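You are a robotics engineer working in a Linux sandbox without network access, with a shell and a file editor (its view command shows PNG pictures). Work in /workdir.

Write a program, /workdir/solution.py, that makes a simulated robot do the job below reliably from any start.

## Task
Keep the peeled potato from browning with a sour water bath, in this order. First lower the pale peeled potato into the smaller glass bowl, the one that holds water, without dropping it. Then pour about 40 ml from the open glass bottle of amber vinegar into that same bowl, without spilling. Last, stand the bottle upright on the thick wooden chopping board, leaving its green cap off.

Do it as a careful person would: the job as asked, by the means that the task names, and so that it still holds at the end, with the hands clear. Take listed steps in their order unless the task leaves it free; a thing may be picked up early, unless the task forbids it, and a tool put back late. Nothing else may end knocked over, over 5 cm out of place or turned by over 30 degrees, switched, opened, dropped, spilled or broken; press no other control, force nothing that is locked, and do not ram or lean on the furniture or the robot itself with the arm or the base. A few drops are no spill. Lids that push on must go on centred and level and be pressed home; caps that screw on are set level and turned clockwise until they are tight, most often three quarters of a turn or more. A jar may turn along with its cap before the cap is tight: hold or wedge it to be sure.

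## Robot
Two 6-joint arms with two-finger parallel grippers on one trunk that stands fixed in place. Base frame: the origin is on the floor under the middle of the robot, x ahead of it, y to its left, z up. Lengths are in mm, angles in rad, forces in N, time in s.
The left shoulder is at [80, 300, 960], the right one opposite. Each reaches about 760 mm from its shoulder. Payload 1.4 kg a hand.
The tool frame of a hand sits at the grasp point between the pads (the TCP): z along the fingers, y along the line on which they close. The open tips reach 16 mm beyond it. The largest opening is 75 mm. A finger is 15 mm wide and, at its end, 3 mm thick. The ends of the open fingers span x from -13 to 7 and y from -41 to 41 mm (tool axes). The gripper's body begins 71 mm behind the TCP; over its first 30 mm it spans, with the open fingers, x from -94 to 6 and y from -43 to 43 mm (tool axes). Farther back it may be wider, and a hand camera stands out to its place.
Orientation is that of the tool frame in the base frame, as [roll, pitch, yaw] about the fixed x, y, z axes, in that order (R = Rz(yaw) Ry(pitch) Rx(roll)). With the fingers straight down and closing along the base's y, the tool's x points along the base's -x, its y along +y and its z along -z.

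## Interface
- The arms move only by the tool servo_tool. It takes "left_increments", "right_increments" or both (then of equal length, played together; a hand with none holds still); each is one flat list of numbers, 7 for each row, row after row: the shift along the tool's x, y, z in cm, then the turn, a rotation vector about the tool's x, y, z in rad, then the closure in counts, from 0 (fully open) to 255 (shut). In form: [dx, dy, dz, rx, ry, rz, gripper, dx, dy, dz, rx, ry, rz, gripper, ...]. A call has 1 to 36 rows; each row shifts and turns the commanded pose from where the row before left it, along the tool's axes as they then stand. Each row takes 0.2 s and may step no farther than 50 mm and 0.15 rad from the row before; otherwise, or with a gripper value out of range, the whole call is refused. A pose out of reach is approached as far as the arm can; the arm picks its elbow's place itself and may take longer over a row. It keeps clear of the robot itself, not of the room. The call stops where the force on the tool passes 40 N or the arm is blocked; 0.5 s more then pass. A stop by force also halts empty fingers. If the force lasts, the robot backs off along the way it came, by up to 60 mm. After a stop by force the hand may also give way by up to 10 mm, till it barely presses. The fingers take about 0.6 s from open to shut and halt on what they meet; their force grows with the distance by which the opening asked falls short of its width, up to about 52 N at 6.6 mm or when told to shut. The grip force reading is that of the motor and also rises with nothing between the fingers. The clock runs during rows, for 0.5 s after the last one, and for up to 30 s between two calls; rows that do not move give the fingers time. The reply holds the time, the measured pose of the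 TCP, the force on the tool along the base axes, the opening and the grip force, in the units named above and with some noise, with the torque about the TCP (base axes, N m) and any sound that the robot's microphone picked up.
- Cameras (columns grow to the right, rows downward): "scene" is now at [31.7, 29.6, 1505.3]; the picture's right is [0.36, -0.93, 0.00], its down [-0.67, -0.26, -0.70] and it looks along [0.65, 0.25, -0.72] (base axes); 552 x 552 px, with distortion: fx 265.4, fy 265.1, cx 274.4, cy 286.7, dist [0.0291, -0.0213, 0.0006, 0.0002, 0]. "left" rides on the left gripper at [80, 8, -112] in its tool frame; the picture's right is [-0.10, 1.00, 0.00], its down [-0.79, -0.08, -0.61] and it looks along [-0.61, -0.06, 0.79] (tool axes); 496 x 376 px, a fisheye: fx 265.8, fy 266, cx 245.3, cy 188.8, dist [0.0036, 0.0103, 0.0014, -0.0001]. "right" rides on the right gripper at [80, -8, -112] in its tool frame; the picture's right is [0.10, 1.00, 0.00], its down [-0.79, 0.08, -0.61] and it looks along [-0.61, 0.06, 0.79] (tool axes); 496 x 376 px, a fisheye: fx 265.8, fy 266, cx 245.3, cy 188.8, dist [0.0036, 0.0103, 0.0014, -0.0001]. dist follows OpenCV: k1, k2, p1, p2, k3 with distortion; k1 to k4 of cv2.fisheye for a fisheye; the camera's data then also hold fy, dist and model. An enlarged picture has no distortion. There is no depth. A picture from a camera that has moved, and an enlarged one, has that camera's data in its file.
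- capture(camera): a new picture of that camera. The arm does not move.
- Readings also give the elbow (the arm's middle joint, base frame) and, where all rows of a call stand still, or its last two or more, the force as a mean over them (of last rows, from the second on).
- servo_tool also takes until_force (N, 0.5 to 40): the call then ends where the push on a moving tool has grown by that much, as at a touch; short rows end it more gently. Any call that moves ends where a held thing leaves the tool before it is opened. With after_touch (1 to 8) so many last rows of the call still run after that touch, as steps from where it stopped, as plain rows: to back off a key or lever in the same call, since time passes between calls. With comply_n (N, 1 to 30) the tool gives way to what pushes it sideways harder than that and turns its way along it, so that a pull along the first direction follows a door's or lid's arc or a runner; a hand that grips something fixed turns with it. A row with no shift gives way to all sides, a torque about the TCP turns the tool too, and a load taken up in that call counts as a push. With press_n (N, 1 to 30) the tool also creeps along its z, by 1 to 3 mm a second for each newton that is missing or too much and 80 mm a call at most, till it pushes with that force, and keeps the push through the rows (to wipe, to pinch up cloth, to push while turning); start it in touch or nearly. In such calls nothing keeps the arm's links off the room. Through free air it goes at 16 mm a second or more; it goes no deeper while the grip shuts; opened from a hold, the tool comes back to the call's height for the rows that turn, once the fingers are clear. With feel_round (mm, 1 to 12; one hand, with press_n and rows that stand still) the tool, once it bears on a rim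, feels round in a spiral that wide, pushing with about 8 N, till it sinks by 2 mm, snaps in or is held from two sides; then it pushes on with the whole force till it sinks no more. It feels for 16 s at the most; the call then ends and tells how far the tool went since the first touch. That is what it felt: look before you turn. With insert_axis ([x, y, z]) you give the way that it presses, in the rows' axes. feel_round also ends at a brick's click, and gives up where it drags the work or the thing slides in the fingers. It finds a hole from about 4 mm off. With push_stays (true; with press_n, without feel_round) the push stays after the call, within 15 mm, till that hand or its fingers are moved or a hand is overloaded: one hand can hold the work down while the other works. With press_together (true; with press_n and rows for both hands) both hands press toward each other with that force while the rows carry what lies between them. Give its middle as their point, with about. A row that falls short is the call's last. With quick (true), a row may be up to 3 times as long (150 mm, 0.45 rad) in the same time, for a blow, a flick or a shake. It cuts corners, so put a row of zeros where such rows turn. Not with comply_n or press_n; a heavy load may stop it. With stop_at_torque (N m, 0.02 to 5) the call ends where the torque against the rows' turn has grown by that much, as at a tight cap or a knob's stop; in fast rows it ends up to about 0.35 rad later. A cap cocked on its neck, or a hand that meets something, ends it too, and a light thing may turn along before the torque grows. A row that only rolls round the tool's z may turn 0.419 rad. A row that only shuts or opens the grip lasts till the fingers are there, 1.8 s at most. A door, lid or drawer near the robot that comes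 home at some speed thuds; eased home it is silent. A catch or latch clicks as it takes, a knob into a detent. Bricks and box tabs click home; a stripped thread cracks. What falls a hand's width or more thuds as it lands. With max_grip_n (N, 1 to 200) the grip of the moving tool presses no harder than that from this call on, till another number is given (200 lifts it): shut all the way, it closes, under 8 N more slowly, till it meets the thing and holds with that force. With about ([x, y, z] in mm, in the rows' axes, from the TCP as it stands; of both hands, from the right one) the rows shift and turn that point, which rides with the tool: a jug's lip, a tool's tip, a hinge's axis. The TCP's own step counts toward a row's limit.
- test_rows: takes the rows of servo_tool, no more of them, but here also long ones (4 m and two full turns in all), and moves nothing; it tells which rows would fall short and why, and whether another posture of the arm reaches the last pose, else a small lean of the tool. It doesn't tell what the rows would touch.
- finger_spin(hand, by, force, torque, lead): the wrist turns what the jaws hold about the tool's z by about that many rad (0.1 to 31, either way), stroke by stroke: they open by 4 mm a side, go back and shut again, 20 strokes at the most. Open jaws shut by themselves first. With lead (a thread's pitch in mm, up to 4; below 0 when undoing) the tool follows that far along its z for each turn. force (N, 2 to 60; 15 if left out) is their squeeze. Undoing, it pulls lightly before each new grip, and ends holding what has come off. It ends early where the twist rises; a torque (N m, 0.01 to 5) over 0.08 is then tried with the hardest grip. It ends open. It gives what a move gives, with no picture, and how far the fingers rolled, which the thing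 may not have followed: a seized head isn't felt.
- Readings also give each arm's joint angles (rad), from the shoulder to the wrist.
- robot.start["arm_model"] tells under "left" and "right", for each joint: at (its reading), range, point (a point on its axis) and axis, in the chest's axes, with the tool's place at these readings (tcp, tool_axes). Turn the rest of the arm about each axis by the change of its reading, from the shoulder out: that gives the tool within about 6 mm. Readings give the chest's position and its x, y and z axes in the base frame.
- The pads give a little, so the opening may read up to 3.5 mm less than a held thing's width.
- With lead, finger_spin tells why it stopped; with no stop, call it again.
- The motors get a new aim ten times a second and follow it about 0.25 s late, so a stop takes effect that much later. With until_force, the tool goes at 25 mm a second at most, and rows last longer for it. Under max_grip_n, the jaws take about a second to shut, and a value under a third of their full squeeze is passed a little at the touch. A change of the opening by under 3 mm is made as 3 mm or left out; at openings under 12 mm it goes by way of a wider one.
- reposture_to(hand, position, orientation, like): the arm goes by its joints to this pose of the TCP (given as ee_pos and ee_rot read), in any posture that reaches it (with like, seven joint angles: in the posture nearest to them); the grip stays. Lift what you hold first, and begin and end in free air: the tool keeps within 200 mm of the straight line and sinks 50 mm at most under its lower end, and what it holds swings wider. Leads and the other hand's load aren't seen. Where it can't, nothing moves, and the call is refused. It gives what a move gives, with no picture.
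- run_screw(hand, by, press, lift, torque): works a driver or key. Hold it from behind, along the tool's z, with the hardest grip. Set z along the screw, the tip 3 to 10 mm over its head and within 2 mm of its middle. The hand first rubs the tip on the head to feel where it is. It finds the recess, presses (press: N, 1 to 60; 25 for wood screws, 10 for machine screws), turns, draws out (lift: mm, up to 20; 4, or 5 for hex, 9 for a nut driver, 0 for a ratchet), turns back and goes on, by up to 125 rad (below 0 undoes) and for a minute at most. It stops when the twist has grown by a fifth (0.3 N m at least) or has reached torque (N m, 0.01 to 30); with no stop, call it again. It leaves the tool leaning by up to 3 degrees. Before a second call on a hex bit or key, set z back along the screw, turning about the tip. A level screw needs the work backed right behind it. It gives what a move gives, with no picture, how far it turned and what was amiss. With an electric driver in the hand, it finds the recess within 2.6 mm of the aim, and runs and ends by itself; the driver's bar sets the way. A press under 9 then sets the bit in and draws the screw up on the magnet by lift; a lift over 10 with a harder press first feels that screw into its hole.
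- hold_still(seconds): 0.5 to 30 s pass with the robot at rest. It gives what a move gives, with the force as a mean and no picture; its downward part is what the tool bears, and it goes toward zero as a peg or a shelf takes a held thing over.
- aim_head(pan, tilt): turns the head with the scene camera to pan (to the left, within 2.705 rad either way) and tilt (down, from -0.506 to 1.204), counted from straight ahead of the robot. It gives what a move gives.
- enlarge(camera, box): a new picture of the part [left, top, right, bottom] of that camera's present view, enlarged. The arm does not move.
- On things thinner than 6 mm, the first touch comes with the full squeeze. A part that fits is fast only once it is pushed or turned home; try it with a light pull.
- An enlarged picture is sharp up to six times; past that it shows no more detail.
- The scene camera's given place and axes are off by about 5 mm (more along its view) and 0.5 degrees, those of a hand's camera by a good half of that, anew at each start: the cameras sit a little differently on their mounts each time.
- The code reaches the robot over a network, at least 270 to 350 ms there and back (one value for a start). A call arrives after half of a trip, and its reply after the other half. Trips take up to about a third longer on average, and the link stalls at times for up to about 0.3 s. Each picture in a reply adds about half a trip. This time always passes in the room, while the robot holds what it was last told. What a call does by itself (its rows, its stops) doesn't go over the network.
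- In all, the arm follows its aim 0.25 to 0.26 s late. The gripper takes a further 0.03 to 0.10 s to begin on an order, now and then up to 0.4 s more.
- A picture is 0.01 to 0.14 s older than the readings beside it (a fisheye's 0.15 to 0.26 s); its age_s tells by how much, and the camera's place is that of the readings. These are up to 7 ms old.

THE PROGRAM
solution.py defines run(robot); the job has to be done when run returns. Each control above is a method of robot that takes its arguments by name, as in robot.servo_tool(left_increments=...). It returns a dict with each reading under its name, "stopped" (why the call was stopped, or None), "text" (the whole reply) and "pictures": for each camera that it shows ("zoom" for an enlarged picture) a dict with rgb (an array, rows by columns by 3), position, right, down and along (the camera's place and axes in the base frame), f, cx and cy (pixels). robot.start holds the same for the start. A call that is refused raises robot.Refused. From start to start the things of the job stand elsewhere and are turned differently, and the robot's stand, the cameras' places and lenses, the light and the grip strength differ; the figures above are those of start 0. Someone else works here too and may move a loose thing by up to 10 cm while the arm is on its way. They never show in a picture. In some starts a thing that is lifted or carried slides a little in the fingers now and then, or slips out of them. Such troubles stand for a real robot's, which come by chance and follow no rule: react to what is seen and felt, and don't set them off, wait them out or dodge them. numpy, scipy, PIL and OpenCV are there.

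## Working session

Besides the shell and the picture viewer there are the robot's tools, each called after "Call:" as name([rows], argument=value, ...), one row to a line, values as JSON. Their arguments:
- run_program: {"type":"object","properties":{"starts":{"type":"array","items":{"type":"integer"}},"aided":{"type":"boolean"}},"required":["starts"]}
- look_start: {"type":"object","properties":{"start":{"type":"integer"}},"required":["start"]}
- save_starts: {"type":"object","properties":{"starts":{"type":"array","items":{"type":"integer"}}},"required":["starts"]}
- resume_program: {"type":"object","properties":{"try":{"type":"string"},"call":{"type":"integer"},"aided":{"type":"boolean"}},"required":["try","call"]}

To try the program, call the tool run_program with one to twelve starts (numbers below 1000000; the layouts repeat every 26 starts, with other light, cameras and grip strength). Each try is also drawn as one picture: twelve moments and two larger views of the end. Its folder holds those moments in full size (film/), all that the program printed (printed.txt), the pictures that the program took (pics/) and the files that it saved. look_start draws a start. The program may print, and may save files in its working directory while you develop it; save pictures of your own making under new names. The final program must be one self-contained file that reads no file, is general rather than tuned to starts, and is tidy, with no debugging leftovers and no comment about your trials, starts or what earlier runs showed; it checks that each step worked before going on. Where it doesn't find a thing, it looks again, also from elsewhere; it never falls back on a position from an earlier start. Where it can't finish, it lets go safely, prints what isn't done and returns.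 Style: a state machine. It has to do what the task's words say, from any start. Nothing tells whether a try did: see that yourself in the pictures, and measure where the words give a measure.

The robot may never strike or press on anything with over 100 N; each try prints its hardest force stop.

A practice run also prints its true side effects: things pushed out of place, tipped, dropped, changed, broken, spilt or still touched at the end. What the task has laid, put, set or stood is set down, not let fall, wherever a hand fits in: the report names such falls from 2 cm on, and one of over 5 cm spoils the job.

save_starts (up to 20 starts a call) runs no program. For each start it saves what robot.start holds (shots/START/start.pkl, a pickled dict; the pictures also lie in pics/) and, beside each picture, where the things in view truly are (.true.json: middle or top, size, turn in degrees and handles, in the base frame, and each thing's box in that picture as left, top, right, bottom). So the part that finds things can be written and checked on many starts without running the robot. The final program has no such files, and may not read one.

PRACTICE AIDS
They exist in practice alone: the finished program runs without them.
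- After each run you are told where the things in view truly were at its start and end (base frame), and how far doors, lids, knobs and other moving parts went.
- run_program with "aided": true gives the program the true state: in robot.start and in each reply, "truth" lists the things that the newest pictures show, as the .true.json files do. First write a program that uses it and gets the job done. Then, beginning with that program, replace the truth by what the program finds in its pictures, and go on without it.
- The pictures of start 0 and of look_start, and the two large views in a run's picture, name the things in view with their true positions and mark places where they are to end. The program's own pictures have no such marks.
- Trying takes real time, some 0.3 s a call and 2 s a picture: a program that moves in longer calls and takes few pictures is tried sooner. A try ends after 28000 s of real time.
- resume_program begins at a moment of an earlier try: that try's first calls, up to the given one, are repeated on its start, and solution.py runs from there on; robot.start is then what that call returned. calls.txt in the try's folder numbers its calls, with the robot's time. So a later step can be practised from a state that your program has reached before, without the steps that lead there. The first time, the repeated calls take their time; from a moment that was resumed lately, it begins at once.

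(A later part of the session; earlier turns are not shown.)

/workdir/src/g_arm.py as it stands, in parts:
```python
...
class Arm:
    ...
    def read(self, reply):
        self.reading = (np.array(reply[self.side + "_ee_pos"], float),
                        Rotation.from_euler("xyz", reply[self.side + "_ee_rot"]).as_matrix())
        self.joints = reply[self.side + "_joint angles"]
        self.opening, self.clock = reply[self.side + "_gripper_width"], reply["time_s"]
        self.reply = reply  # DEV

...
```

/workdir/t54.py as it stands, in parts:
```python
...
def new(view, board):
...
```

```bash
cd /workdir; md5sum solution.py; ls runs | tail -15; ls runs/043_start666174 runs/043_start666174/film; ls runs/043_start666174/pics | tail -8
```

```text
fbab4c7f09171f6381b7db83c86ac388  solution.py
042_start2
042_start7
042_start8
043_start11666
043_start125168
043_start218491
043_start227941
043_start239056
043_start274544
043_start285197
043_start359500
043_start369752
043_start5638
043_start666174
043_start760561
runs/043_start666174:
calls.txt
film
film.png
pics
printed.txt
solution.py

runs/043_start666174/film:
00_0s.png
01_13s.png
02_32s.png
03_57s.png
04_80s.png
05_101s.png
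06_122s.png
07_146s.png
08_175s.png
09_220s.png
10_260s.png
11_284s.png
159_scene.json
159_scene.png
160_zoom.json
160_zoom.png
161_zoom.json
161_zoom.png
162_zoom.json
162_zoom.png
```

```bash
cd /workdir; cat runs/043_start666174/printed.txt; tail -12 runs/043_start666174/calls.txt | cut -c1-200; python3 - <<'E'
from PIL import Image, ImageDraw
import glob
ds=sorted(glob.glob('runs/043_start*'))
print([Image.open(glob.glob(d+'/film/11_*')[0]).size for d in ds][:2], Image.open(ds[0]+'/film.png').size)
E
```

```text
Done (39 ml poured).
120 260.2 s servo_tool
121 260.5 s enlarge
122 263.0 s servo_tool
123 269.1 s servo_tool
124 270.9 s servo_tool
125 273.0 s servo_tool
126 276.3 s servo_tool
127 279.8 s servo_tool
128 280.1 s capture
129 280.7 s enlarge
130 282.0 s enlarge
131 283.8 s enlarge
[(640, 400), (640, 400)] (1280, 1000)
```

View /workdir/runs/043_start666174/film.png

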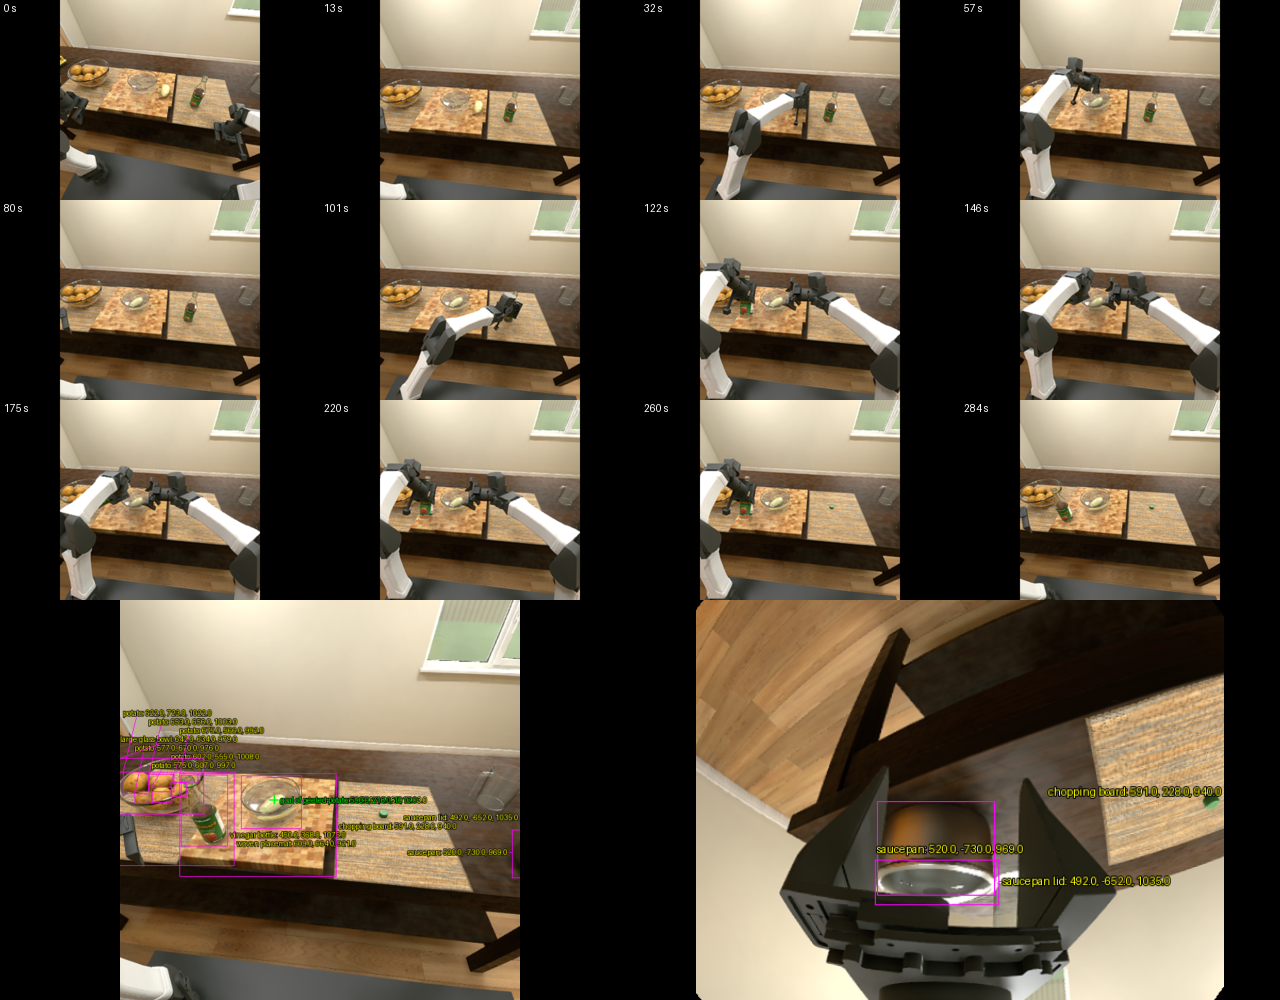

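```bash
cd /workdir; cat > mont_end.py <<'E'
import sys, glob
from PIL import Image, ImageDraw
run=sys.argv[1]
ds=sorted(glob.glob(f'runs/{run}_start*'))
W,H=400,300
n=len(ds); cols=4; rows=(n+cols-1)//cols
M=Image.new('RGB',(W*cols,H*rows))
for i,d in enumerate(ds):
    f=sorted(glob.glob(d+'/pics/*_scene.png'))[-1]
    im=Image.open(f).convert('RGB')
    w,h=im.size
    im=im.crop((int(w*0.05),int(h*0.30),int(w*0.80),int(h*0.30)+int(w*0.75*0.75))).resize((W,H),Image.LANCZOS)
    ImageDraw.Draw(im).text((4,4),d.split('start')[1]+' '+open(d+'/printed.txt').read().strip()[-24:],fill=(0,0,255))
    M.paste(im,((i%cols)*W,(i//cols)*H))
M.save(f'end_{run}.png')
E
python3 mont_end.py 043
```

```text
(no output)
```

View /workdir/end_043.png

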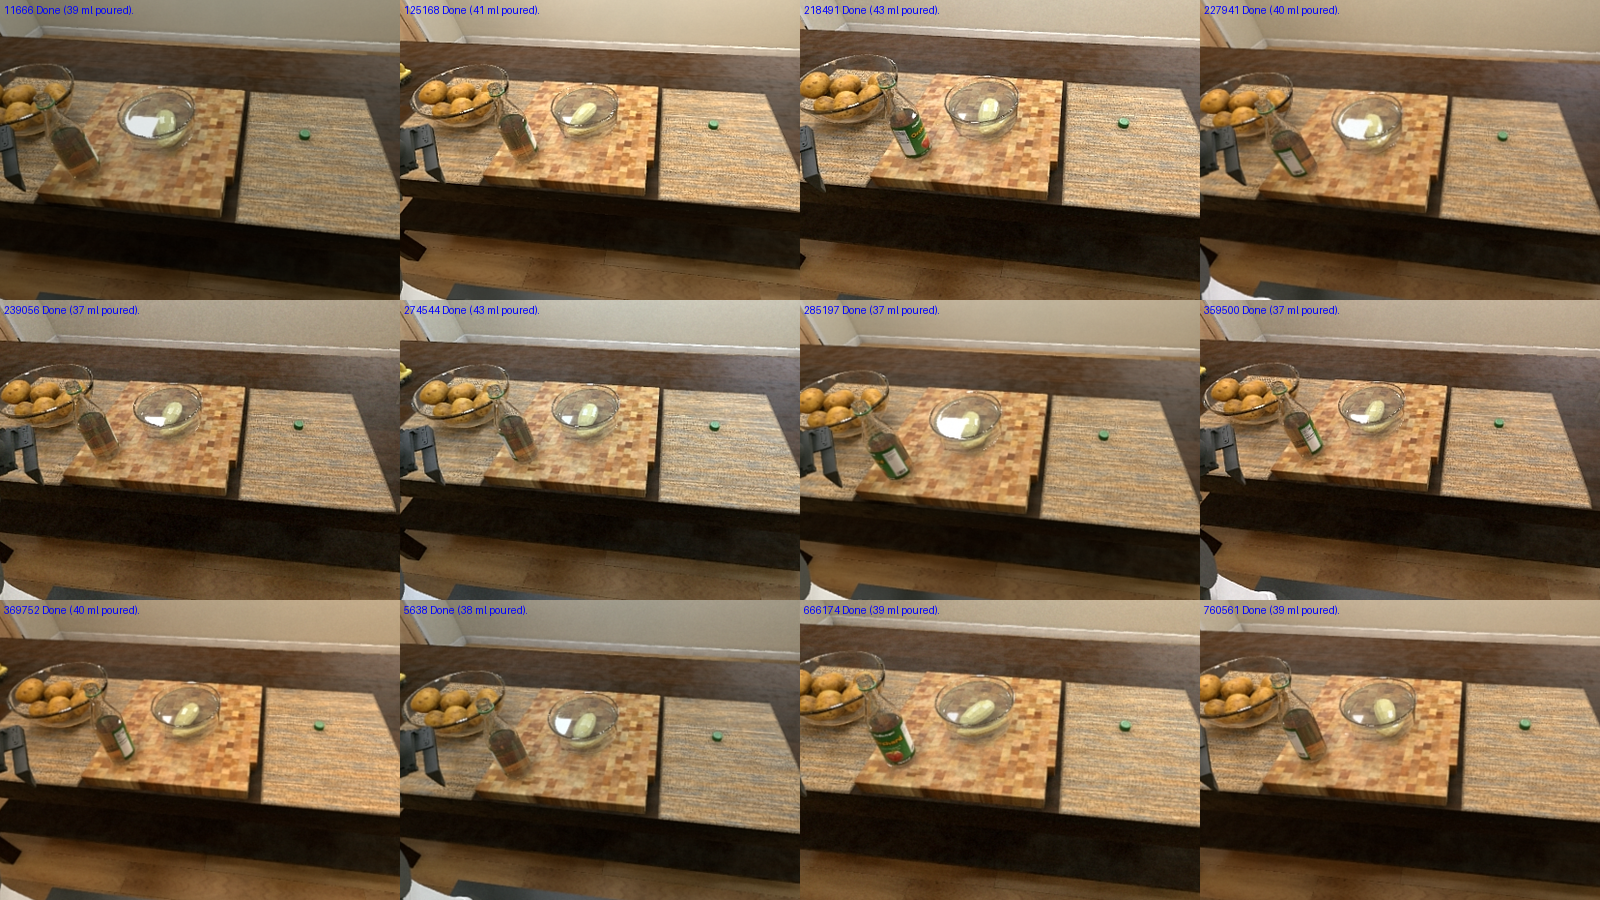

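Call:
run_program(starts=[286277,495549,537051,341489,921389,351527,312144,338052,655580,511726,39349,618043])

```text
start 286277: the program ran to its end; ended at 361 s after 164 calls; force stops 0; side effects: none; picture: runs/044_start286277/film.png
truly, at the start (base frame, mm): peeled potato middle [522.0, 93.0, 983.0], turned -150.0 degrees; glass water bowl middle [540.0, 268.0, 1003.0], turned 90.0 degrees; vinegar bottle middle [697.0, -38.0, 1038.0], turned 73.0 degrees; chopping board middle [540.0, 278.0, 940.0], turned 90.0 degrees; saucepan lid middle [442.0, -602.0, 1035.0], turned -70.0 degrees; saucepan middle [470.0, -680.0, 969.0], turned -70.0 degrees; potato middle [552.0, 605.0, 1008.0], turned -175.0 degrees; potato middle [525.0, 657.0, 997.0], turned 33.0 degrees
truly, at the end (base frame, mm): glass water bowl middle [540.0, 268.0, 1003.0], turned 90.0 degrees; vinegar bottle middle [406.0, 407.0, 1076.0], turned 141.0 degrees; chopping board middle [540.0, 278.0, 940.0], turned 90.0 degrees; saucepan lid middle [442.0, -602.0, 1035.0], turned -70.0 degrees; saucepan middle [470.0, -680.0, 969.0], turned -70.0 degrees; potato middle [552.0, 605.0, 1008.0], turned -175.0 degrees; potato middle [525.0, 657.0, 997.0], turned 33.0 degrees; potato middle [527.0, 720.0, 976.0], turned 84.0 degrees; potato middle [625.0, 616.0, 992.0], turned 46.0 degrees; large glass bowl middle [592.0, 684.0, 979.0], turned 90.0 degrees; woven placemat middle [559.0, 714.0, 921.0], its own corners [[799.0, 519.0, 921.0], [799.0, 909.0, 921.0], [319.0, 909.0, 921.0], [319.0, 519.0, 921.0]], 100% lying open; potato middle [603.0, 706.0, 1003.0], turned -178.0 degrees; potato middle [572.0, 773.0, 1022.0], turned -175.0 degrees; potato middle [598.0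, 756.0, 976.0], turned -172.0 degrees; potato middle [639.0, 689.0, 954.0], turned 95.0 degrees
Setback: the bottle is not where it was
Done (46 ml poured).

start 495549: the program ran to its end; ended at 321 s after 144 calls; force stops 0; side effects: none; picture: runs/044_start495549/film.png
truly, at the start (base frame, mm): peeled potato middle [527.0, 43.0, 983.0], turned -159.0 degrees; glass water bowl middle [590.0, 218.0, 1003.0], turned 90.0 degrees; vinegar bottle middle [715.0, -46.0, 1038.0], turned -75.0 degrees; chopping board middle [590.0, 228.0, 940.0], turned 90.0 degrees; woven placemat middle [609.0, -202.0, 921.0], its own corners [[849.0, -398.0, 921.0], [849.0, -8.0, 921.0], [369.0, -9.0, 921.0], [374.0, -394.0, 921.0]], 100% lying open; lid middle [650.0, -180.0, 929.0], turned 90.0 degrees; potato middle [575.0, 607.0, 997.0], turned 33.0 degrees; potato middle [602.0, 555.0, 1008.0], turned -175.0 degrees; potato middle [577.0, 670.0, 976.0], turned 84.0 degrees; saucepan lid middle [492.0, -652.0, 1035.0], turned -70.0 degrees; saucepan middle [520.0, -730.0, 969.0], turned -70.0 degrees; woven placemat middle [609.0, 664.0, 921.0], its own corners [[849.0, 469.0, 921.0], [849.0, 859.0, 921.0], [369.0, 859.0, 921.0], [369.0, 469.0, 921.0]], 100% lying open; large glass bowl middle [642.0, 634.0, 979.0], turned 90.0 degrees
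truly, at the end (base frame, mm): glass water bowl middle [590.0, 218.0, 1003.0], turned 90.0 degrees; vinegar bottle middle [446.0, 365.0, 1076.0], turned -11.0 degrees; chopping board middle [590.0, 228.0, 940.0], turned 90.0 degrees; saucepan lid middle [492.0, -652.0, 1035.0], turned -70.0 degrees; saucepan middle [520.0, -730.0, 969.0], turned -70.0 degrees; potato middle [575.0, 607.0, 997.0], turned 33.0 degrees; potato middle [602.0, 555.0, 1008.0], turned -175.0 degrees; potato middle [577.0, 670.0, 976.0], turned 84.0 degrees; woven placemat middle [609.0, 664.0, 921.0], its own corners [[849.0, 469.0, 921.0], [849.0, 859.0, 921.0], [369.0, 859.0, 921.0], [369.0, 469.0, 921.0]], 100% lying open; large glass bowl middle [642.0, 634.0, 979.0], turned 90.0 degrees; potato middle [675.0, 566.0, 992.0], turned 46.0 degrees; potato middle [653.0, 656.0, 1003.0], turned -178.0 degrees; potato middle [622.0, 723.0, 1022.0], turned -175.0 degrees
Done (42 ml poured).

start 537051: the program ran to its end; ended at 290 s after 130 calls; force stops 0; side effects: none; picture: runs/044_start537051/film.png
truly, at the start (base frame, mm): peeled potato middle [405.0, 120.0, 983.0], turned -81.0 degrees; glass water bowl middle [590.0, 218.0, 1003.0], turned 90.0 degrees; vinegar bottle middle [585.0, -80.0, 1038.0], turned 85.0 degrees; chopping board middle [590.0, 228.0, 940.0], turned 90.0 degrees; woven placemat middle [609.0, -203.0, 921.0], its own corners [[849.0, -398.0, 921.0], [849.0, -8.0, 921.0], [369.0, -8.0, 921.0], [372.0, -397.0, 921.0]], 100% lying open; lid middle [650.0, -180.0, 929.0], turned 90.0 degrees; potato middle [575.0, 607.0, 997.0], turned 33.0 degrees; potato middle [602.0, 555.0, 1008.0], turned -175.0 degrees; potato middle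 [577.0, 670.0, 976.0], turned 84.0 degrees; saucepan lid middle [492.0, -652.0, 1035.0], turned -70.0 degrees; saucepan middle [520.0, -730.0, 969.0], turned -70.0 degrees; woven placemat middle [609.0, 664.0, 921.0], its own corners [[849.0, 469.0, 921.0], [849.0, 859.0, 921.0], [369.0, 859.0, 921.0], [369.0, 469.0, 921.0]], 100% lying open; large glass bowl middle [642.0, 634.0, 979.0], turned 90.0 degrees
truly, at the end (base frame, mm): glass water bowl middle [590.0, 218.0, 1003.0], turned 90.0 degrees; vinegar bottle middle [448.0, 361.0, 1076.0], turned 110.0 degrees; chopping board middle [590.0, 228.0, 940.0], turned 90.0 degrees; saucepan lid middle [492.0, -652.0, 1035.0], turned -70.0 degrees; saucepan middle [520.0, -730.0, 969.0], turned -70.0 degrees; potato middle [575.0, 607.0, 997.0], turned 33.0 degrees; potato middle [602.0, 555.0, 1008.0], turned -175.0 degrees; potato middle [577.0, 670.0, 976.0], turned 84.0 degrees; woven placemat middle [609.0, 664.0, 921.0], its own corners [[849.0, 469.0, 921.0], [849.0, 859.0, 921.0], [369.0, 859.0, 921.0], [369.0, 469.0, 921.0]], 100% lying open; large glass bowl middle [642.0, 634.0, 979.0], turned 90.0 degrees; potato middle [675.0, 566.0, 992.0], turned 46.0 degrees; potato middle [653.0, 656.0, 1003.0], turned -178.0 degrees; potato middle [622.0, 723.0, 1022.0], turned -175.0 degrees
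Done (37 ml poured).

start 341489: the program ran to its end; ended at 269 s after 124 calls; force stops 0; side effects: none; picture: runs/044_start341489/film.png
truly, at the start (base frame, mm): peeled potato middle [588.0, 49.0, 983.0], turned 12.0 degrees; glass water bowl middle [590.0, 218.0, 1003.0], turned 90.0 degrees; vinegar bottle middle [478.0, -98.0, 1038.0], turned 31.0 degrees; chopping board middle [590.0, 228.0, 940.0], turned 90.0 degrees; woven placemat middle [609.0, -202.0, 921.0], its own corners [[849.0, -398.0, 921.0], [849.0, -7.0, 921.0], [369.0, -9.0, 921.0], [371.0, -394.0, 921.0]], 100% lying open; lid middle [650.0, -180.0, 929.0], turned 90.0 degrees; potato middle [575.0, 607.0, 997.0], turned 33.0 degrees; potato middle [602.0, 555.0, 1008.0], turned -175.0 degrees; potato middle [577.0, 670.0, 976.0], turned 84.0 degrees; saucepan lid middle [492.0, -652.0, 1035.0], turned -70.0 degrees; saucepan middle [520.0, -730.0, 969.0], turned -70.0 degrees; woven placemat middle [609.0, 664.0, 921.0], its own corners [[849.0, 469.0, 921.0], [849.0, 859.0, 921.0], [369.0, 859.0, 921.0], [369.0, 469.0, 921.0]], 100% lying open; large glass bowl middle [642.0, 634.0, 979.0], turned 90.0 degrees
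truly, at the end (base frame, mm): glass water bowl middle [590.0, 218.0, 1003.0], turned 90.0 degrees; vinegar bottle middle [443.0, 361.0, 1076.0], turned 69.0 degrees; chopping board middle [591.0, 228.0, 940.0], turned 90.0 degrees; saucepan lid middle [492.0, -652.0, 1035.0], turned -70.0 degrees; saucepan middle [520.0, -730.0, 969.0], turned -70.0 degrees; potato middle [575.0, 607.0, 997.0], turned 33.0 degrees; potato middle [602.0, 555.0, 1008.0], turned -175.0 degrees; potato middle [577.0, 670.0, 976.0], turned 84.0 degrees; woven placemat middle [609.0, 664.0, 921.0], its own corners [[849.0, 469.0, 921.0], [849.0, 859.0, 921.0], [369.0, 859.0, 921.0], [369.0, 469.0, 921.0]], 100% lying open; large glass bowl middle [642.0, 634.0, 979.0], turned 90.0 degrees; potato middle [675.0, 566.0, 992.0], turned 46.0 degrees; potato middle [653.0, 656.0, 1003.0], turned -178.0 degrees; potato middle [622.0, 723.0, 1022.0], turned -175.0 degrees; potato middle [648.0, 706.0, 976.0], turned -172.0 degrees
Done (37 ml poured).

start 921389: the program ran to its end; ended at 308 s after 138 calls; force stops 0; side effects: none; picture: runs/044_start921389/film.png
truly, at the start (base frame, mm): peeled potato middle [513.0, -15.0, 983.0], turned 179.0 degrees; glass water bowl middle [590.0, 168.0, 1003.0], turned 90.0 degrees; vinegar bottle middle [624.0, -146.0, 1038.0], turned -178.0 degrees; chopping board middle [590.0, 178.0, 940.0], turned 90.0 degrees; woven placemat middle [610.0, -253.0, 921.0], its own corners [[849.0, -448.0, 921.0], [849.0, -58.0, 921.0], [369.0, -59.0, 921.0], [374.0, -445.0, 921.0]], 100% lying open; lid middle [649.0, -230.0, 929.0], turned 90.0 degrees; potato middle [575.0, 557.0, 997.0], turned 33.0 degrees; potato middle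 [602.0, 505.0, 1008.0], turned -175.0 degrees; potato middle [577.0, 620.0, 976.0], turned 84.0 degrees; woven placemat middle [609.0, 614.0, 921.0], its own corners [[849.0, 419.0, 921.0], [849.0, 809.0, 921.0], [369.0, 809.0, 921.0], [369.0, 419.0, 921.0]], 100% lying open; large glass bowl middle [642.0, 584.0, 979.0], turned 90.0 degrees; potato middle [622.0, 673.0, 1022.0], turned -175.0 degrees; potato middle [653.0, 606.0, 1003.0], turned -178.0 degrees; potato middle [675.0, 516.0, 992.0], turned 46.0 degrees
truly, at the end (base frame, mm): glass water bowl middle [590.0, 168.0, 1003.0], turned 90.0 degrees; vinegar bottle middle [441.0, 311.0, 1076.0], turned -122.0 degrees; chopping board middle [591.0, 178.0, 940.0], turned 90.0 degrees; potato middle [575.0, 557.0, 997.0], turned 33.0 degrees; saucepan lid middle [492.0, -702.0, 1035.0], turned -70.0 degrees; potato middle [602.0, 505.0, 1008.0], turned -175.0 degrees; potato middle [577.0, 620.0, 976.0], turned 84.0 degrees; saucepan middle [520.0, -780.0, 969.0], turned -70.0 degrees; woven placemat middle [609.0, 614.0, 921.0], its own corners [[849.0, 419.0, 921.0], [849.0, 809.0, 921.0], [369.0, 809.0, 921.0], [369.0, 419.0, 921.0]], 100% lying open; large glass bowl middle [642.0, 584.0, 979.0], turned 90.0 degrees; potato middle [622.0, 673.0, 1022.0], turned -175.0 degrees; potato middle [653.0, 606.0, 1003.0], turned -178.0 degrees; potato middle [675.0, 516.0, 992.0], turned 46.0 degrees; potato middle [648.0, 656.0, 976.0], turned -172.0 degrees; woven placemat middle [609.0, -253.0, 921.0], its own corners [[849.0, -448.0, 921.0], [849.0, -58.0, 921.0], [369.0, -59.0, 921.0], [373.0, -447.0, 921.0]], 100% lying open; potato middle [689.0, 589.0, 954.0], turned 95.0 degrees
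Done (39 ml poured).

start 351527: the program ran to its end; ended at 333 s after 147 calls; force stops 0; side effects: none; picture: runs/044_start351527/film.png
truly, at the start (base frame, mm): peeled potato middle [434.0, 141.0, 983.0], turned -84.0 degrees; glass water bowl middle [590.0, 218.0, 1003.0], turned 90.0 degrees; vinegar bottle middle [652.0, -89.0, 1038.0], turned -59.0 degrees; chopping board middle [590.0, 228.0, 940.0], turned 90.0 degrees; woven placemat middle [609.0, -202.0, 921.0], its own corners [[849.0, -398.0, 921.0], [849.0, -8.0, 921.0], [369.0, -9.0, 921.0], [370.0, -395.0, 921.0]], 100% lying open; lid middle [649.0, -180.0, 929.0], turned 90.0 degrees; potato middle [575.0, 607.0, 997.0], turned 33.0 degrees; potato middle [602.0, 555.0, 1008.0], turned -175.0 degrees; potato middle [577.0, 670.0, 976.0], turned 84.0 degrees; saucepan lid middle [492.0, -652.0, 1035.0], turned -70.0 degrees; saucepan middle [520.0, -730.0, 969.0], turned -70.0 degrees; woven placemat middle [609.0, 664.0, 921.0], its own corners [[849.0, 469.0, 921.0], [849.0, 859.0, 921.0], [369.0, 859.0, 921.0], [369.0, 469.0, 921.0]], 100% lying open; large glass bowl middle [642.0, 634.0, 979.0], turned 90.0 degrees
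truly, at the end (base frame, mm): glass water bowl middle [590.0, 218.0, 1003.0], turned 90.0 degrees; vinegar bottle middle [417.0, 83.0, 1076.0], turned -33.0 degrees; chopping board middle [590.0, 228.0, 940.0], turned 90.0 degrees; saucepan lid middle [492.0, -652.0, 1035.0], turned -70.0 degrees; saucepan middle [520.0, -730.0, 969.0], turned -70.0 degrees; potato middle [575.0, 607.0, 997.0], turned 33.0 degrees; potato middle [602.0, 555.0, 1008.0], turned -175.0 degrees; potato middle [577.0, 670.0, 976.0], turned 84.0 degrees; woven placemat middle [609.0, 664.0, 921.0], its own corners [[849.0, 469.0, 921.0], [849.0, 859.0, 921.0], [369.0, 859.0, 921.0], [369.0, 469.0, 921.0]], 100% lying open; large glass bowl middle [642.0, 634.0, 979.0], turned 90.0 degrees; potato middle [675.0, 566.0, 992.0], turned 46.0 degrees; potato middle [653.0, 656.0, 1003.0], turned -178.0 degrees; potato middle [622.0, 723.0, 1022.0], turned -175.0 degrees
Done (42 ml poured).

start 312144: the program ran to its end; ended at 289 s after 132 calls; force stops 0; side effects: none; picture: runs/044_start312144/film.png
truly, at the start (base frame, mm): peeled potato middle [541.0, 44.0, 983.0], turned 5.0 degrees; glass water bowl middle [590.0, 218.0, 1003.0], turned 90.0 degrees; vinegar bottle middle [516.0, -107.0, 1038.0], turned 20.0 degrees; chopping board middle [590.0, 228.0, 940.0], turned 90.0 degrees; woven placemat middle [609.0, -202.0, 921.0], its own corners [[849.0, -398.0, 921.0], [849.0, -8.0, 921.0], [369.0, -9.0, 921.0], [372.0, -393.0, 921.0]], 100% lying open; lid middle [649.0, -180.0, 929.0], turned 90.0 degrees; potato middle [575.0, 607.0, 997.0], turned 33.0 degrees; potato middle [602.0, 555.0, 1008.0], turned -175.0 degrees; potato middle [577.0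, 670.0, 976.0], turned 84.0 degrees; saucepan lid middle [492.0, -652.0, 1035.0], turned -70.0 degrees; saucepan middle [520.0, -730.0, 969.0], turned -70.0 degrees; woven placemat middle [609.0, 664.0, 921.0], its own corners [[849.0, 469.0, 921.0], [849.0, 859.0, 921.0], [369.0, 859.0, 921.0], [369.0, 469.0, 921.0]], 100% lying open; large glass bowl middle [642.0, 634.0, 979.0], turned 90.0 degrees; potato middle [675.0, 566.0, 992.0], turned 46.0 degrees
truly, at the end (base frame, mm): glass water bowl middle [590.0, 218.0, 1003.0], turned 90.0 degrees; vinegar bottle middle [464.0, 364.0, 1076.0], turned 59.0 degrees; chopping board middle [590.0, 228.0, 940.0], turned 90.0 degrees; saucepan lid middle [492.0, -652.0, 1035.0], turned -70.0 degrees; saucepan middle [520.0, -730.0, 969.0], turned -70.0 degrees; potato middle [575.0, 607.0, 997.0], turned 33.0 degrees; potato middle [602.0, 555.0, 1008.0], turned -175.0 degrees; potato middle [577.0, 670.0, 976.0], turned 84.0 degrees; woven placemat middle [609.0, 664.0, 921.0], its own corners [[849.0, 469.0, 921.0], [849.0, 859.0, 921.0], [369.0, 859.0, 921.0], [369.0, 469.0, 921.0]], 100% lying open; large glass bowl middle [642.0, 634.0, 979.0], turned 90.0 degrees; potato middle [675.0, 566.0, 992.0], turned 46.0 degrees; potato middle [653.0, 656.0, 1003.0], turned -178.0 degrees; potato middle [622.0, 723.0, 1022.0], turned -175.0 degrees
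Done (40 ml poured).

start 338052: the program ran to its end; ended at 276 s after 125 calls; force stops 0; side effects: none; picture: runs/044_start338052/film.png
truly, at the start (base frame, mm): peeled potato middle [513.0, 108.0, 983.0], turned 173.0 degrees; glass water bowl middle [540.0, 268.0, 1003.0], turned 90.0 degrees; vinegar bottle middle [475.0, -62.0, 1038.0], turned 127.0 degrees; chopping board middle [540.0, 278.0, 940.0], turned 90.0 degrees; saucepan lid middle [442.0, -602.0, 1035.0], turned -70.0 degrees; saucepan middle [470.0, -680.0, 969.0], turned -70.0 degrees; potato middle [552.0, 605.0, 1008.0], turned -175.0 degrees; potato middle [525.0, 657.0, 997.0], turned 33.0 degrees
truly, at the end (base frame, mm): glass water bowl middle [540.0, 268.0, 1003.0], turned 90.0 degrees; vinegar bottle middle [401.0, 408.0, 1076.0], turned 170.0 degrees; chopping board middle [540.0, 278.0, 940.0], turned 90.0 degrees; saucepan lid middle [442.0, -602.0, 1035.0], turned -70.0 degrees; saucepan middle [470.0, -680.0, 969.0], turned -70.0 degrees; potato middle [552.0, 605.0, 1008.0], turned -175.0 degrees; potato middle [525.0, 657.0, 997.0], turned 33.0 degrees; potato middle [527.0, 720.0, 976.0], turned 84.0 degrees; potato middle [625.0, 616.0, 992.0], turned 46.0 degrees; large glass bowl middle [592.0, 684.0, 979.0], turned 90.0 degrees; woven placemat middle [559.0, 714.0, 921.0], its own corners [[799.0, 519.0, 921.0], [799.0, 909.0, 921.0], [319.0, 909.0, 921.0], [319.0, 519.0, 921.0]], 100% lying open; potato middle [603.0, 706.0, 1003.0], turned -178.0 degrees; potato middle [572.0, 773.0, 1022.0], turned -175.0 degrees; potato middle [598.0, 756.0, 976.0], turned -172.0 degrees; potato middle [639.0, 689.0, 954.0], turned 95.0 degrees
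Done (37 ml poured).

start 655580: the program ran to its end; ended at 256 s after 117 calls; force stops 0; side effects: none; picture: runs/044_start655580/film.png
truly, at the start (base frame, mm): peeled potato middle [591.0, 112.0, 983.0], turned -178.0 degrees; glass water bowl middle [640.0, 268.0, 1003.0], turned 90.0 degrees; vinegar bottle middle [578.0, -51.0, 1038.0], turned 79.0 degrees; chopping board middle [640.0, 278.0, 940.0], turned 90.0 degrees; woven placemat middle [659.0, -152.0, 921.0], its own corners [[899.0, -347.0, 921.0], [899.0, 42.0, 921.0], [419.0, 42.0, 921.0], [419.0, -347.0, 921.0]], 100% lying open; saucepan lid middle [542.0, -602.0, 1035.0], turned -70.0 degrees; saucepan middle [570.0, -680.0, 969.0], turned -70.0 degrees; lid middle [699.0, -130.0, 929.0], turned 90.0 degrees
truly, at the end (base frame, mm): glass water bowl middle [640.0, 268.0, 1003.0], turned 90.0 degrees; vinegar bottle middle [501.0, 412.0, 1076.0], turned 117.0 degrees; chopping board middle [640.0, 278.0, 940.0], turned 90.0 degrees; saucepan lid middle [542.0, -602.0, 1035.0], turned -70.0 degrees; saucepan middle [570.0, -680.0, 969.0], turned -70.0 degrees; potato middle [625.0, 657.0, 997.0], turned 33.0 degrees; potato middle [652.0, 605.0, 1008.0], turned -175.0 degrees; potato middle [627.0, 720.0, 976.0], turned 84.0 degrees
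Done (38 ml poured).

start 511726: the program ran to its end; ended at 274 s after 121 calls; force stops 0; side effects: none; picture: runs/044_start511726/film.png
truly, at the start (base frame, mm): peeled potato middle [431.0, 114.0, 983.0], turned -115.0 degrees; glass water bowl middle [590.0, 218.0, 1003.0], turned 90.0 degrees; vinegar bottle middle [549.0, -139.0, 1038.0], turned 65.0 degrees; chopping board middle [590.0, 228.0, 940.0], turned 90.0 degrees; woven placemat middle [610.0, -202.0, 921.0], its own corners [[849.0, -398.0, 921.0], [849.0, -7.0, 921.0], [369.0, -9.0, 921.0], [373.0, -393.0, 921.0]], 100% lying open; lid middle [650.0, -180.0, 929.0], turned 90.0 degrees; potato middle [575.0, 607.0, 997.0], turned 33.0 degrees; potato middle [602.0, 555.0, 1008.0], turned -175.0 degrees; potato middle [577.0, 670.0, 976.0], turned 84.0 degrees; saucepan lid middle [492.0, -652.0, 1035.0], turned -70.0 degrees; saucepan middle [520.0, -730.0, 969.0], turned -70.0 degrees; woven placemat middle [609.0, 664.0, 921.0], its own corners [[849.0, 469.0, 921.0], [849.0, 859.0, 921.0], [369.0, 859.0, 921.0], [369.0, 469.0, 921.0]], 100% lying open; large glass bowl middle [642.0, 634.0, 979.0], turned 90.0 degrees
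truly, at the end (base frame, mm): glass water bowl middle [590.0, 218.0, 1003.0], turned 90.0 degrees; vinegar bottle middle [443.0, 363.0, 1076.0], turned 106.0 degrees; chopping board middle [591.0, 228.0, 940.0], turned 90.0 degrees; saucepan lid middle [492.0, -652.0, 1035.0], turned -70.0 degrees; saucepan middle [520.0, -730.0, 969.0], turned -70.0 degrees; potato middle [575.0, 607.0, 997.0], turned 33.0 degrees; potato middle [602.0, 555.0, 1008.0], turned -175.0 degrees; potato middle [577.0, 670.0, 976.0], turned 84.0 degrees; woven placemat middle [609.0, 664.0, 921.0], its own corners [[849.0, 469.0, 921.0], [849.0, 859.0, 921.0], [369.0, 859.0, 921.0], [369.0, 469.0, 921.0]], 100% lying open; large glass bowl middle [642.0, 634.0, 979.0], turned 90.0 degrees; potato middle [675.0, 566.0, 992.0], turned 46.0 degrees; potato middle [653.0, 656.0, 1003.0], turned -178.0 degrees; potato middle [622.0, 723.0, 1022.0], turned -175.0 degrees; potato middle [648.0, 706.0, 976.0], turned -172.0 degrees
Done (38 ml poured).

start 39349: the program ran to its end; ended at 314 s after 142 calls; force stops 0; side effects: none; picture: runs/044_start39349/film.png
truly, at the start (base frame, mm): peeled potato middle [609.0, 0.0, 983.0], turned -15.0 degrees; glass water bowl middle [590.0, 168.0, 1003.0], turned 90.0 degrees; vinegar bottle middle [660.0, -104.0, 1038.0], turned 106.0 degrees; chopping board middle [590.0, 178.0, 940.0], turned 90.0 degrees; woven placemat middle [610.0, -252.0, 921.0], its own corners [[849.0, -448.0, 921.0], [849.0, -58.0, 921.0], [370.0, -60.0, 921.0], [371.0, -442.0, 921.0]], 100% lying open; lid middle [649.0, -230.0, 929.0], turned 90.0 degrees; potato middle [575.0, 557.0, 997.0], turned 33.0 degrees; potato middle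 [602.0, 505.0, 1008.0], turned -175.0 degrees; potato middle [577.0, 620.0, 976.0], turned 84.0 degrees; woven placemat middle [609.0, 614.0, 921.0], its own corners [[849.0, 419.0, 921.0], [849.0, 809.0, 921.0], [369.0, 809.0, 921.0], [369.0, 419.0, 921.0]], 100% lying open; large glass bowl middle [642.0, 584.0, 979.0], turned 90.0 degrees; potato middle [622.0, 673.0, 1022.0], turned -175.0 degrees; potato middle [653.0, 606.0, 1003.0], turned -178.0 degrees; potato middle [675.0, 516.0, 992.0], turned 46.0 degrees
truly, at the end (base frame, mm): glass water bowl middle [590.0, 168.0, 1003.0], turned 90.0 degrees; vinegar bottle middle [458.0, 315.0, 1076.0], turned 164.0 degrees; chopping board middle [590.0, 178.0, 940.0], turned 90.0 degrees; saucepan lid middle [492.0, -702.0, 1035.0], turned -70.0 degrees; potato middle [575.0, 557.0, 997.0], turned 33.0 degrees; potato middle [602.0, 505.0, 1008.0], turned -175.0 degrees; potato middle [577.0, 620.0, 976.0], turned 84.0 degrees; saucepan middle [520.0, -780.0, 969.0], turned -70.0 degrees; woven placemat middle [609.0, 614.0, 921.0], its own corners [[849.0, 419.0, 921.0], [849.0, 809.0, 921.0], [369.0, 809.0, 921.0], [369.0, 419.0, 921.0]], 100% lying open; large glass bowl middle [642.0, 584.0, 979.0], turned 90.0 degrees; potato middle [622.0, 673.0, 1022.0], turned -175.0 degrees; potato middle [653.0, 606.0, 1003.0], turned -178.0 degrees; potato middle [675.0, 516.0, 992.0], turned 46.0 degrees; potato middle [648.0, 656.0, 976.0], turned -172.0 degrees; woven placemat middle [610.0, -252.0, 921.0], its own corners [[849.0, -448.0, 921.0], [849.0, -58.0, 921.0], [370.0, -59.0, 921.0], [371.0, -444.0, 921.0]], 100% lying open
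Done (41 ml poured).

start 618043: the program ran to its end; ended at 237 s after 107 calls; force stops 0; side effects: none; picture: runs/044_start618043/film.png
truly, at the start (base frame, mm): peeled potato middle [461.0, 85.0, 983.0], turned 169.0 degrees; glass water bowl middle [540.0, 268.0, 1003.0], turned 90.0 degrees; vinegar bottle middle [584.0, -7.0, 1038.0], turned 82.0 degrees; chopping board middle [540.0, 278.0, 940.0], turned 90.0 degrees; saucepan lid middle [442.0, -602.0, 1035.0], turned -70.0 degrees; saucepan middle [470.0, -680.0, 969.0], turned -70.0 degrees; potato middle [552.0, 605.0, 1008.0], turned -175.0 degrees; potato middle [525.0, 657.0, 997.0], turned 33.0 degrees
truly, at the end (base frame, mm): glass water bowl middle [540.0, 268.0, 1003.0], turned 90.0 degrees; vinegar bottle middle [397.0, 408.0, 1076.0], turned 111.0 degrees; chopping board middle [540.0, 278.0, 940.0], turned 90.0 degrees; saucepan lid middle [442.0, -602.0, 1035.0], turned -70.0 degrees; saucepan middle [470.0, -680.0, 969.0], turned -70.0 degrees; potato middle [552.0, 605.0, 1008.0], turned -175.0 degrees; potato middle [525.0, 657.0, 997.0], turned 33.0 degrees; potato middle [527.0, 720.0, 976.0], turned 84.0 degrees; potato middle [625.0, 616.0, 992.0], turned 46.0 degrees; large glass bowl middle [592.0, 684.0, 979.0], turned 90.0 degrees; woven placemat middle [559.0, 714.0, 921.0], its own corners [[799.0, 519.0, 921.0], [799.0, 909.0, 921.0], [319.0, 909.0, 921.0], [319.0, 519.0, 921.0]], 100% lying open; potato middle [603.0, 706.0, 1003.0], turned -178.0 degrees; potato middle [572.0, 773.0, 1022.0], turned -175.0 degrees; potato middle [598.0, 756.0, 976.0], turned -172.0 degrees; potato middle [639.0, 689.0, 954.0], turned 95.0 degrees
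Done (38 ml poured).
```

```bash
cd /workdir; python3 mont_end.py 044; cat runs/044_start286277/calls.txt | tr '\n' ';' | cut -c1-4500; ls runs/044_start286277/pics/*.png | xargs -n1 basename | tr '\n' ' '
```

```text
1 2.6 s servo_tool;2 5.2 s servo_tool;3 6.8 s aim_head;4 7.1 s capture;5 7.8 s enlarge;6 9.6 s enlarge;7 10.2 s enlarge;8 11.1 s enlarge;9 12.8 s enlarge;10 16.9 s servo_tool;11 17.2 s capture;12 21.3 s servo_tool;13 21.6 s capture;14 24.2 s servo_tool;15 24.5 s capture;16 27.3 s servo_tool;17 30.4 s servo_tool;18 35.2 s servo_tool;19 38.6 s servo_tool;20 39.9 s servo_tool;21 40.2 s capture;22 41.0 s enlarge;23 44.1 s servo_tool;24 45.4 s servo_tool;25 50.3 s servo_tool;26 51.9 s servo_tool;27 54.4 s servo_tool;28 57.5 s servo_tool;29 61.3 s servo_tool;30 61.7 s capture;31 62.3 s enlarge;32 63.7 s enlarge;33 64.3 s enlarge;34 66.0 s enlarge;35 73.1 s servo_tool;36 73.4 s capture;37 77.7 s servo_tool;38 78.0 s enlarge;39 78.9 s capture;40 82.0 s servo_tool;41 82.4 s enlarge;42 83.2 s capture;43 86.5 s servo_tool;44 92.4 s servo_tool;45 92.7 s capture;46 93.4 s enlarge;47 94.8 s enlarge;48 96.7 s enlarge;49 104.8 s servo_tool;50 105.1 s capture;51 109.7 s servo_tool;52 110.0 s enlarge;53 110.9 s capture;54 114.2 s servo_tool;55 114.5 s enlarge;56 115.5 s capture;57 118.5 s servo_tool;58 119.8 s servo_tool;59 121.0 s servo_tool;60 121.4 s enlarge;61 124.3 s servo_tool;62 131.1 s servo_tool;63 134.5 s servo_tool;64 141.2 s servo_tool;65 142.8 s servo_tool;66 145.3 s servo_tool;67 148.6 s servo_tool;68 153.0 s servo_tool;69 153.4 s capture;70 154.1 s enlarge;71 155.7 s enlarge;72 157.3 s enlarge;73 161.6 s servo_tool;74 161.9 s capture;75 166.6 s servo_tool;76 166.9 s enlarge;77 167.8 s capture;78 171.0 s servo_tool;79 171.3 s enlarge;80 172.2 s capture;81 175.3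 s servo_tool;82 175.7 s enlarge;83 178.6 s servo_tool;84 183.9 s servo_tool;85 184.2 s enlarge;86 191.2 s servo_tool;87 199.0 s servo_tool;88 199.3 s enlarge;89 200.6 s enlarge;90 205.1 s servo_tool;91 207.6 s servo_tool;92 208.8 s servo_tool;93 210.1 s servo_tool;94 213.8 s servo_tool;95 214.2 s enlarge;96 214.9 s enlarge;97 219.7 s servo_tool;98 222.2 s servo_tool;99 223.4 s servo_tool;100 224.7 s servo_tool;101 225.9 s servo_tool;102 229.6 s servo_tool;103 230.0 s enlarge;104 230.9 s enlarge;105 235.6 s servo_tool;106 238.0 s servo_tool;107 239.3 s servo_tool;108 240.5 s servo_tool;109 241.8 s servo_tool;110 243.1 s servo_tool;111 244.3 s servo_tool;112 248.0 s servo_tool;113 248.4 s enlarge;114 249.2 s enlarge;115 254.2 s servo_tool;116 256.6 s servo_tool;117 257.9 s servo_tool;118 261.6 s servo_tool;119 261.9 s enlarge;120 262.9 s enlarge;121 267.8 s servo_tool;122 270.3 s servo_tool;123 271.5 s servo_tool;124 275.4 s servo_tool;125 275.8 s enlarge;126 276.6 s enlarge;127 281.5 s servo_tool;128 284.0 s servo_tool;129 285.3 s servo_tool;130 286.5 s servo_tool;131 290.4 s servo_tool;132 290.8 s enlarge;133 291.8 s enlarge;134 296.7 s servo_tool;135 299.2 s servo_tool;136 300.4 s servo_tool;137 301.7 s servo_tool;138 302.9 s servo_tool;139 304.2 s servo_tool;140 305.5 s servo_tool;141 309.4 s servo_tool;142 309.7 s enlarge;143 310.6 s enlarge;144 315.5 s servo_tool;145 318.0 s servo_tool;146 319.2 s servo_tool;147 320.5 s servo_tool;148 321.7 s servo_tool;149 323.0 s servo_tool;150 324.3 s servo_tool;151 328.4 s servo_tool;152 328.7 s enlarge;153 337.0 s servo_tool;154 337.4 s enlarge;155 340.0 s servo_tool;156 346.2 s servo_tool;157 347.9 s servo_tool;158 350.0 s servo_tool;159 353.2 s servo_tool;160 356.3 s servo_tool;161 356.7 s capture;162 357.3 s enlarge;163 358.9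 s enlarge;164 360.7 s enlarge;
000_left.png 000_right.png 000_scene.png 005_scene.png 006_zoom.png 007_zoom.png 008_zoom.png 009_zoom.png 010_zoom.png 013_left.png 016_left.png 018_left.png 026_left.png 028_zoom.png 039_scene.png 040_zoom.png 041_zoom.png 042_zoom.png 043_zoom.png 046_right.png 048_zoom.png 049_right.png 052_zoom.png 053_right.png 058_scene.png 059_zoom.png 060_zoom.png 061_zoom.png 064_right.png 066_zoom.png 067_right.png 070_zoom.png 071_right.png 076_zoom.png 088_scene.png 089_zoom.png 090_zoom.png 091_zoom.png 094_left.png 096_zoom.png 097_left.png 100_zoom.png 101_left.png 103_zoom.png 107_zoom.png 111_zoom.png 112_zoom.png 119_zoom.png 120_zoom.png 128_zoom.png 129_zoom.png 140_zoom.png 141_zoom.png 147_zoom.png 148_zoom.png 154_zoom.png 155_zoom.png 162_zoom.png 163_zoom.png 173_zoom.png 174_zoom.png 184_zoom.png 186_zoom.png 194_scene.png 195_zoom.png 196_zoom.png 197_zoom.png 
```

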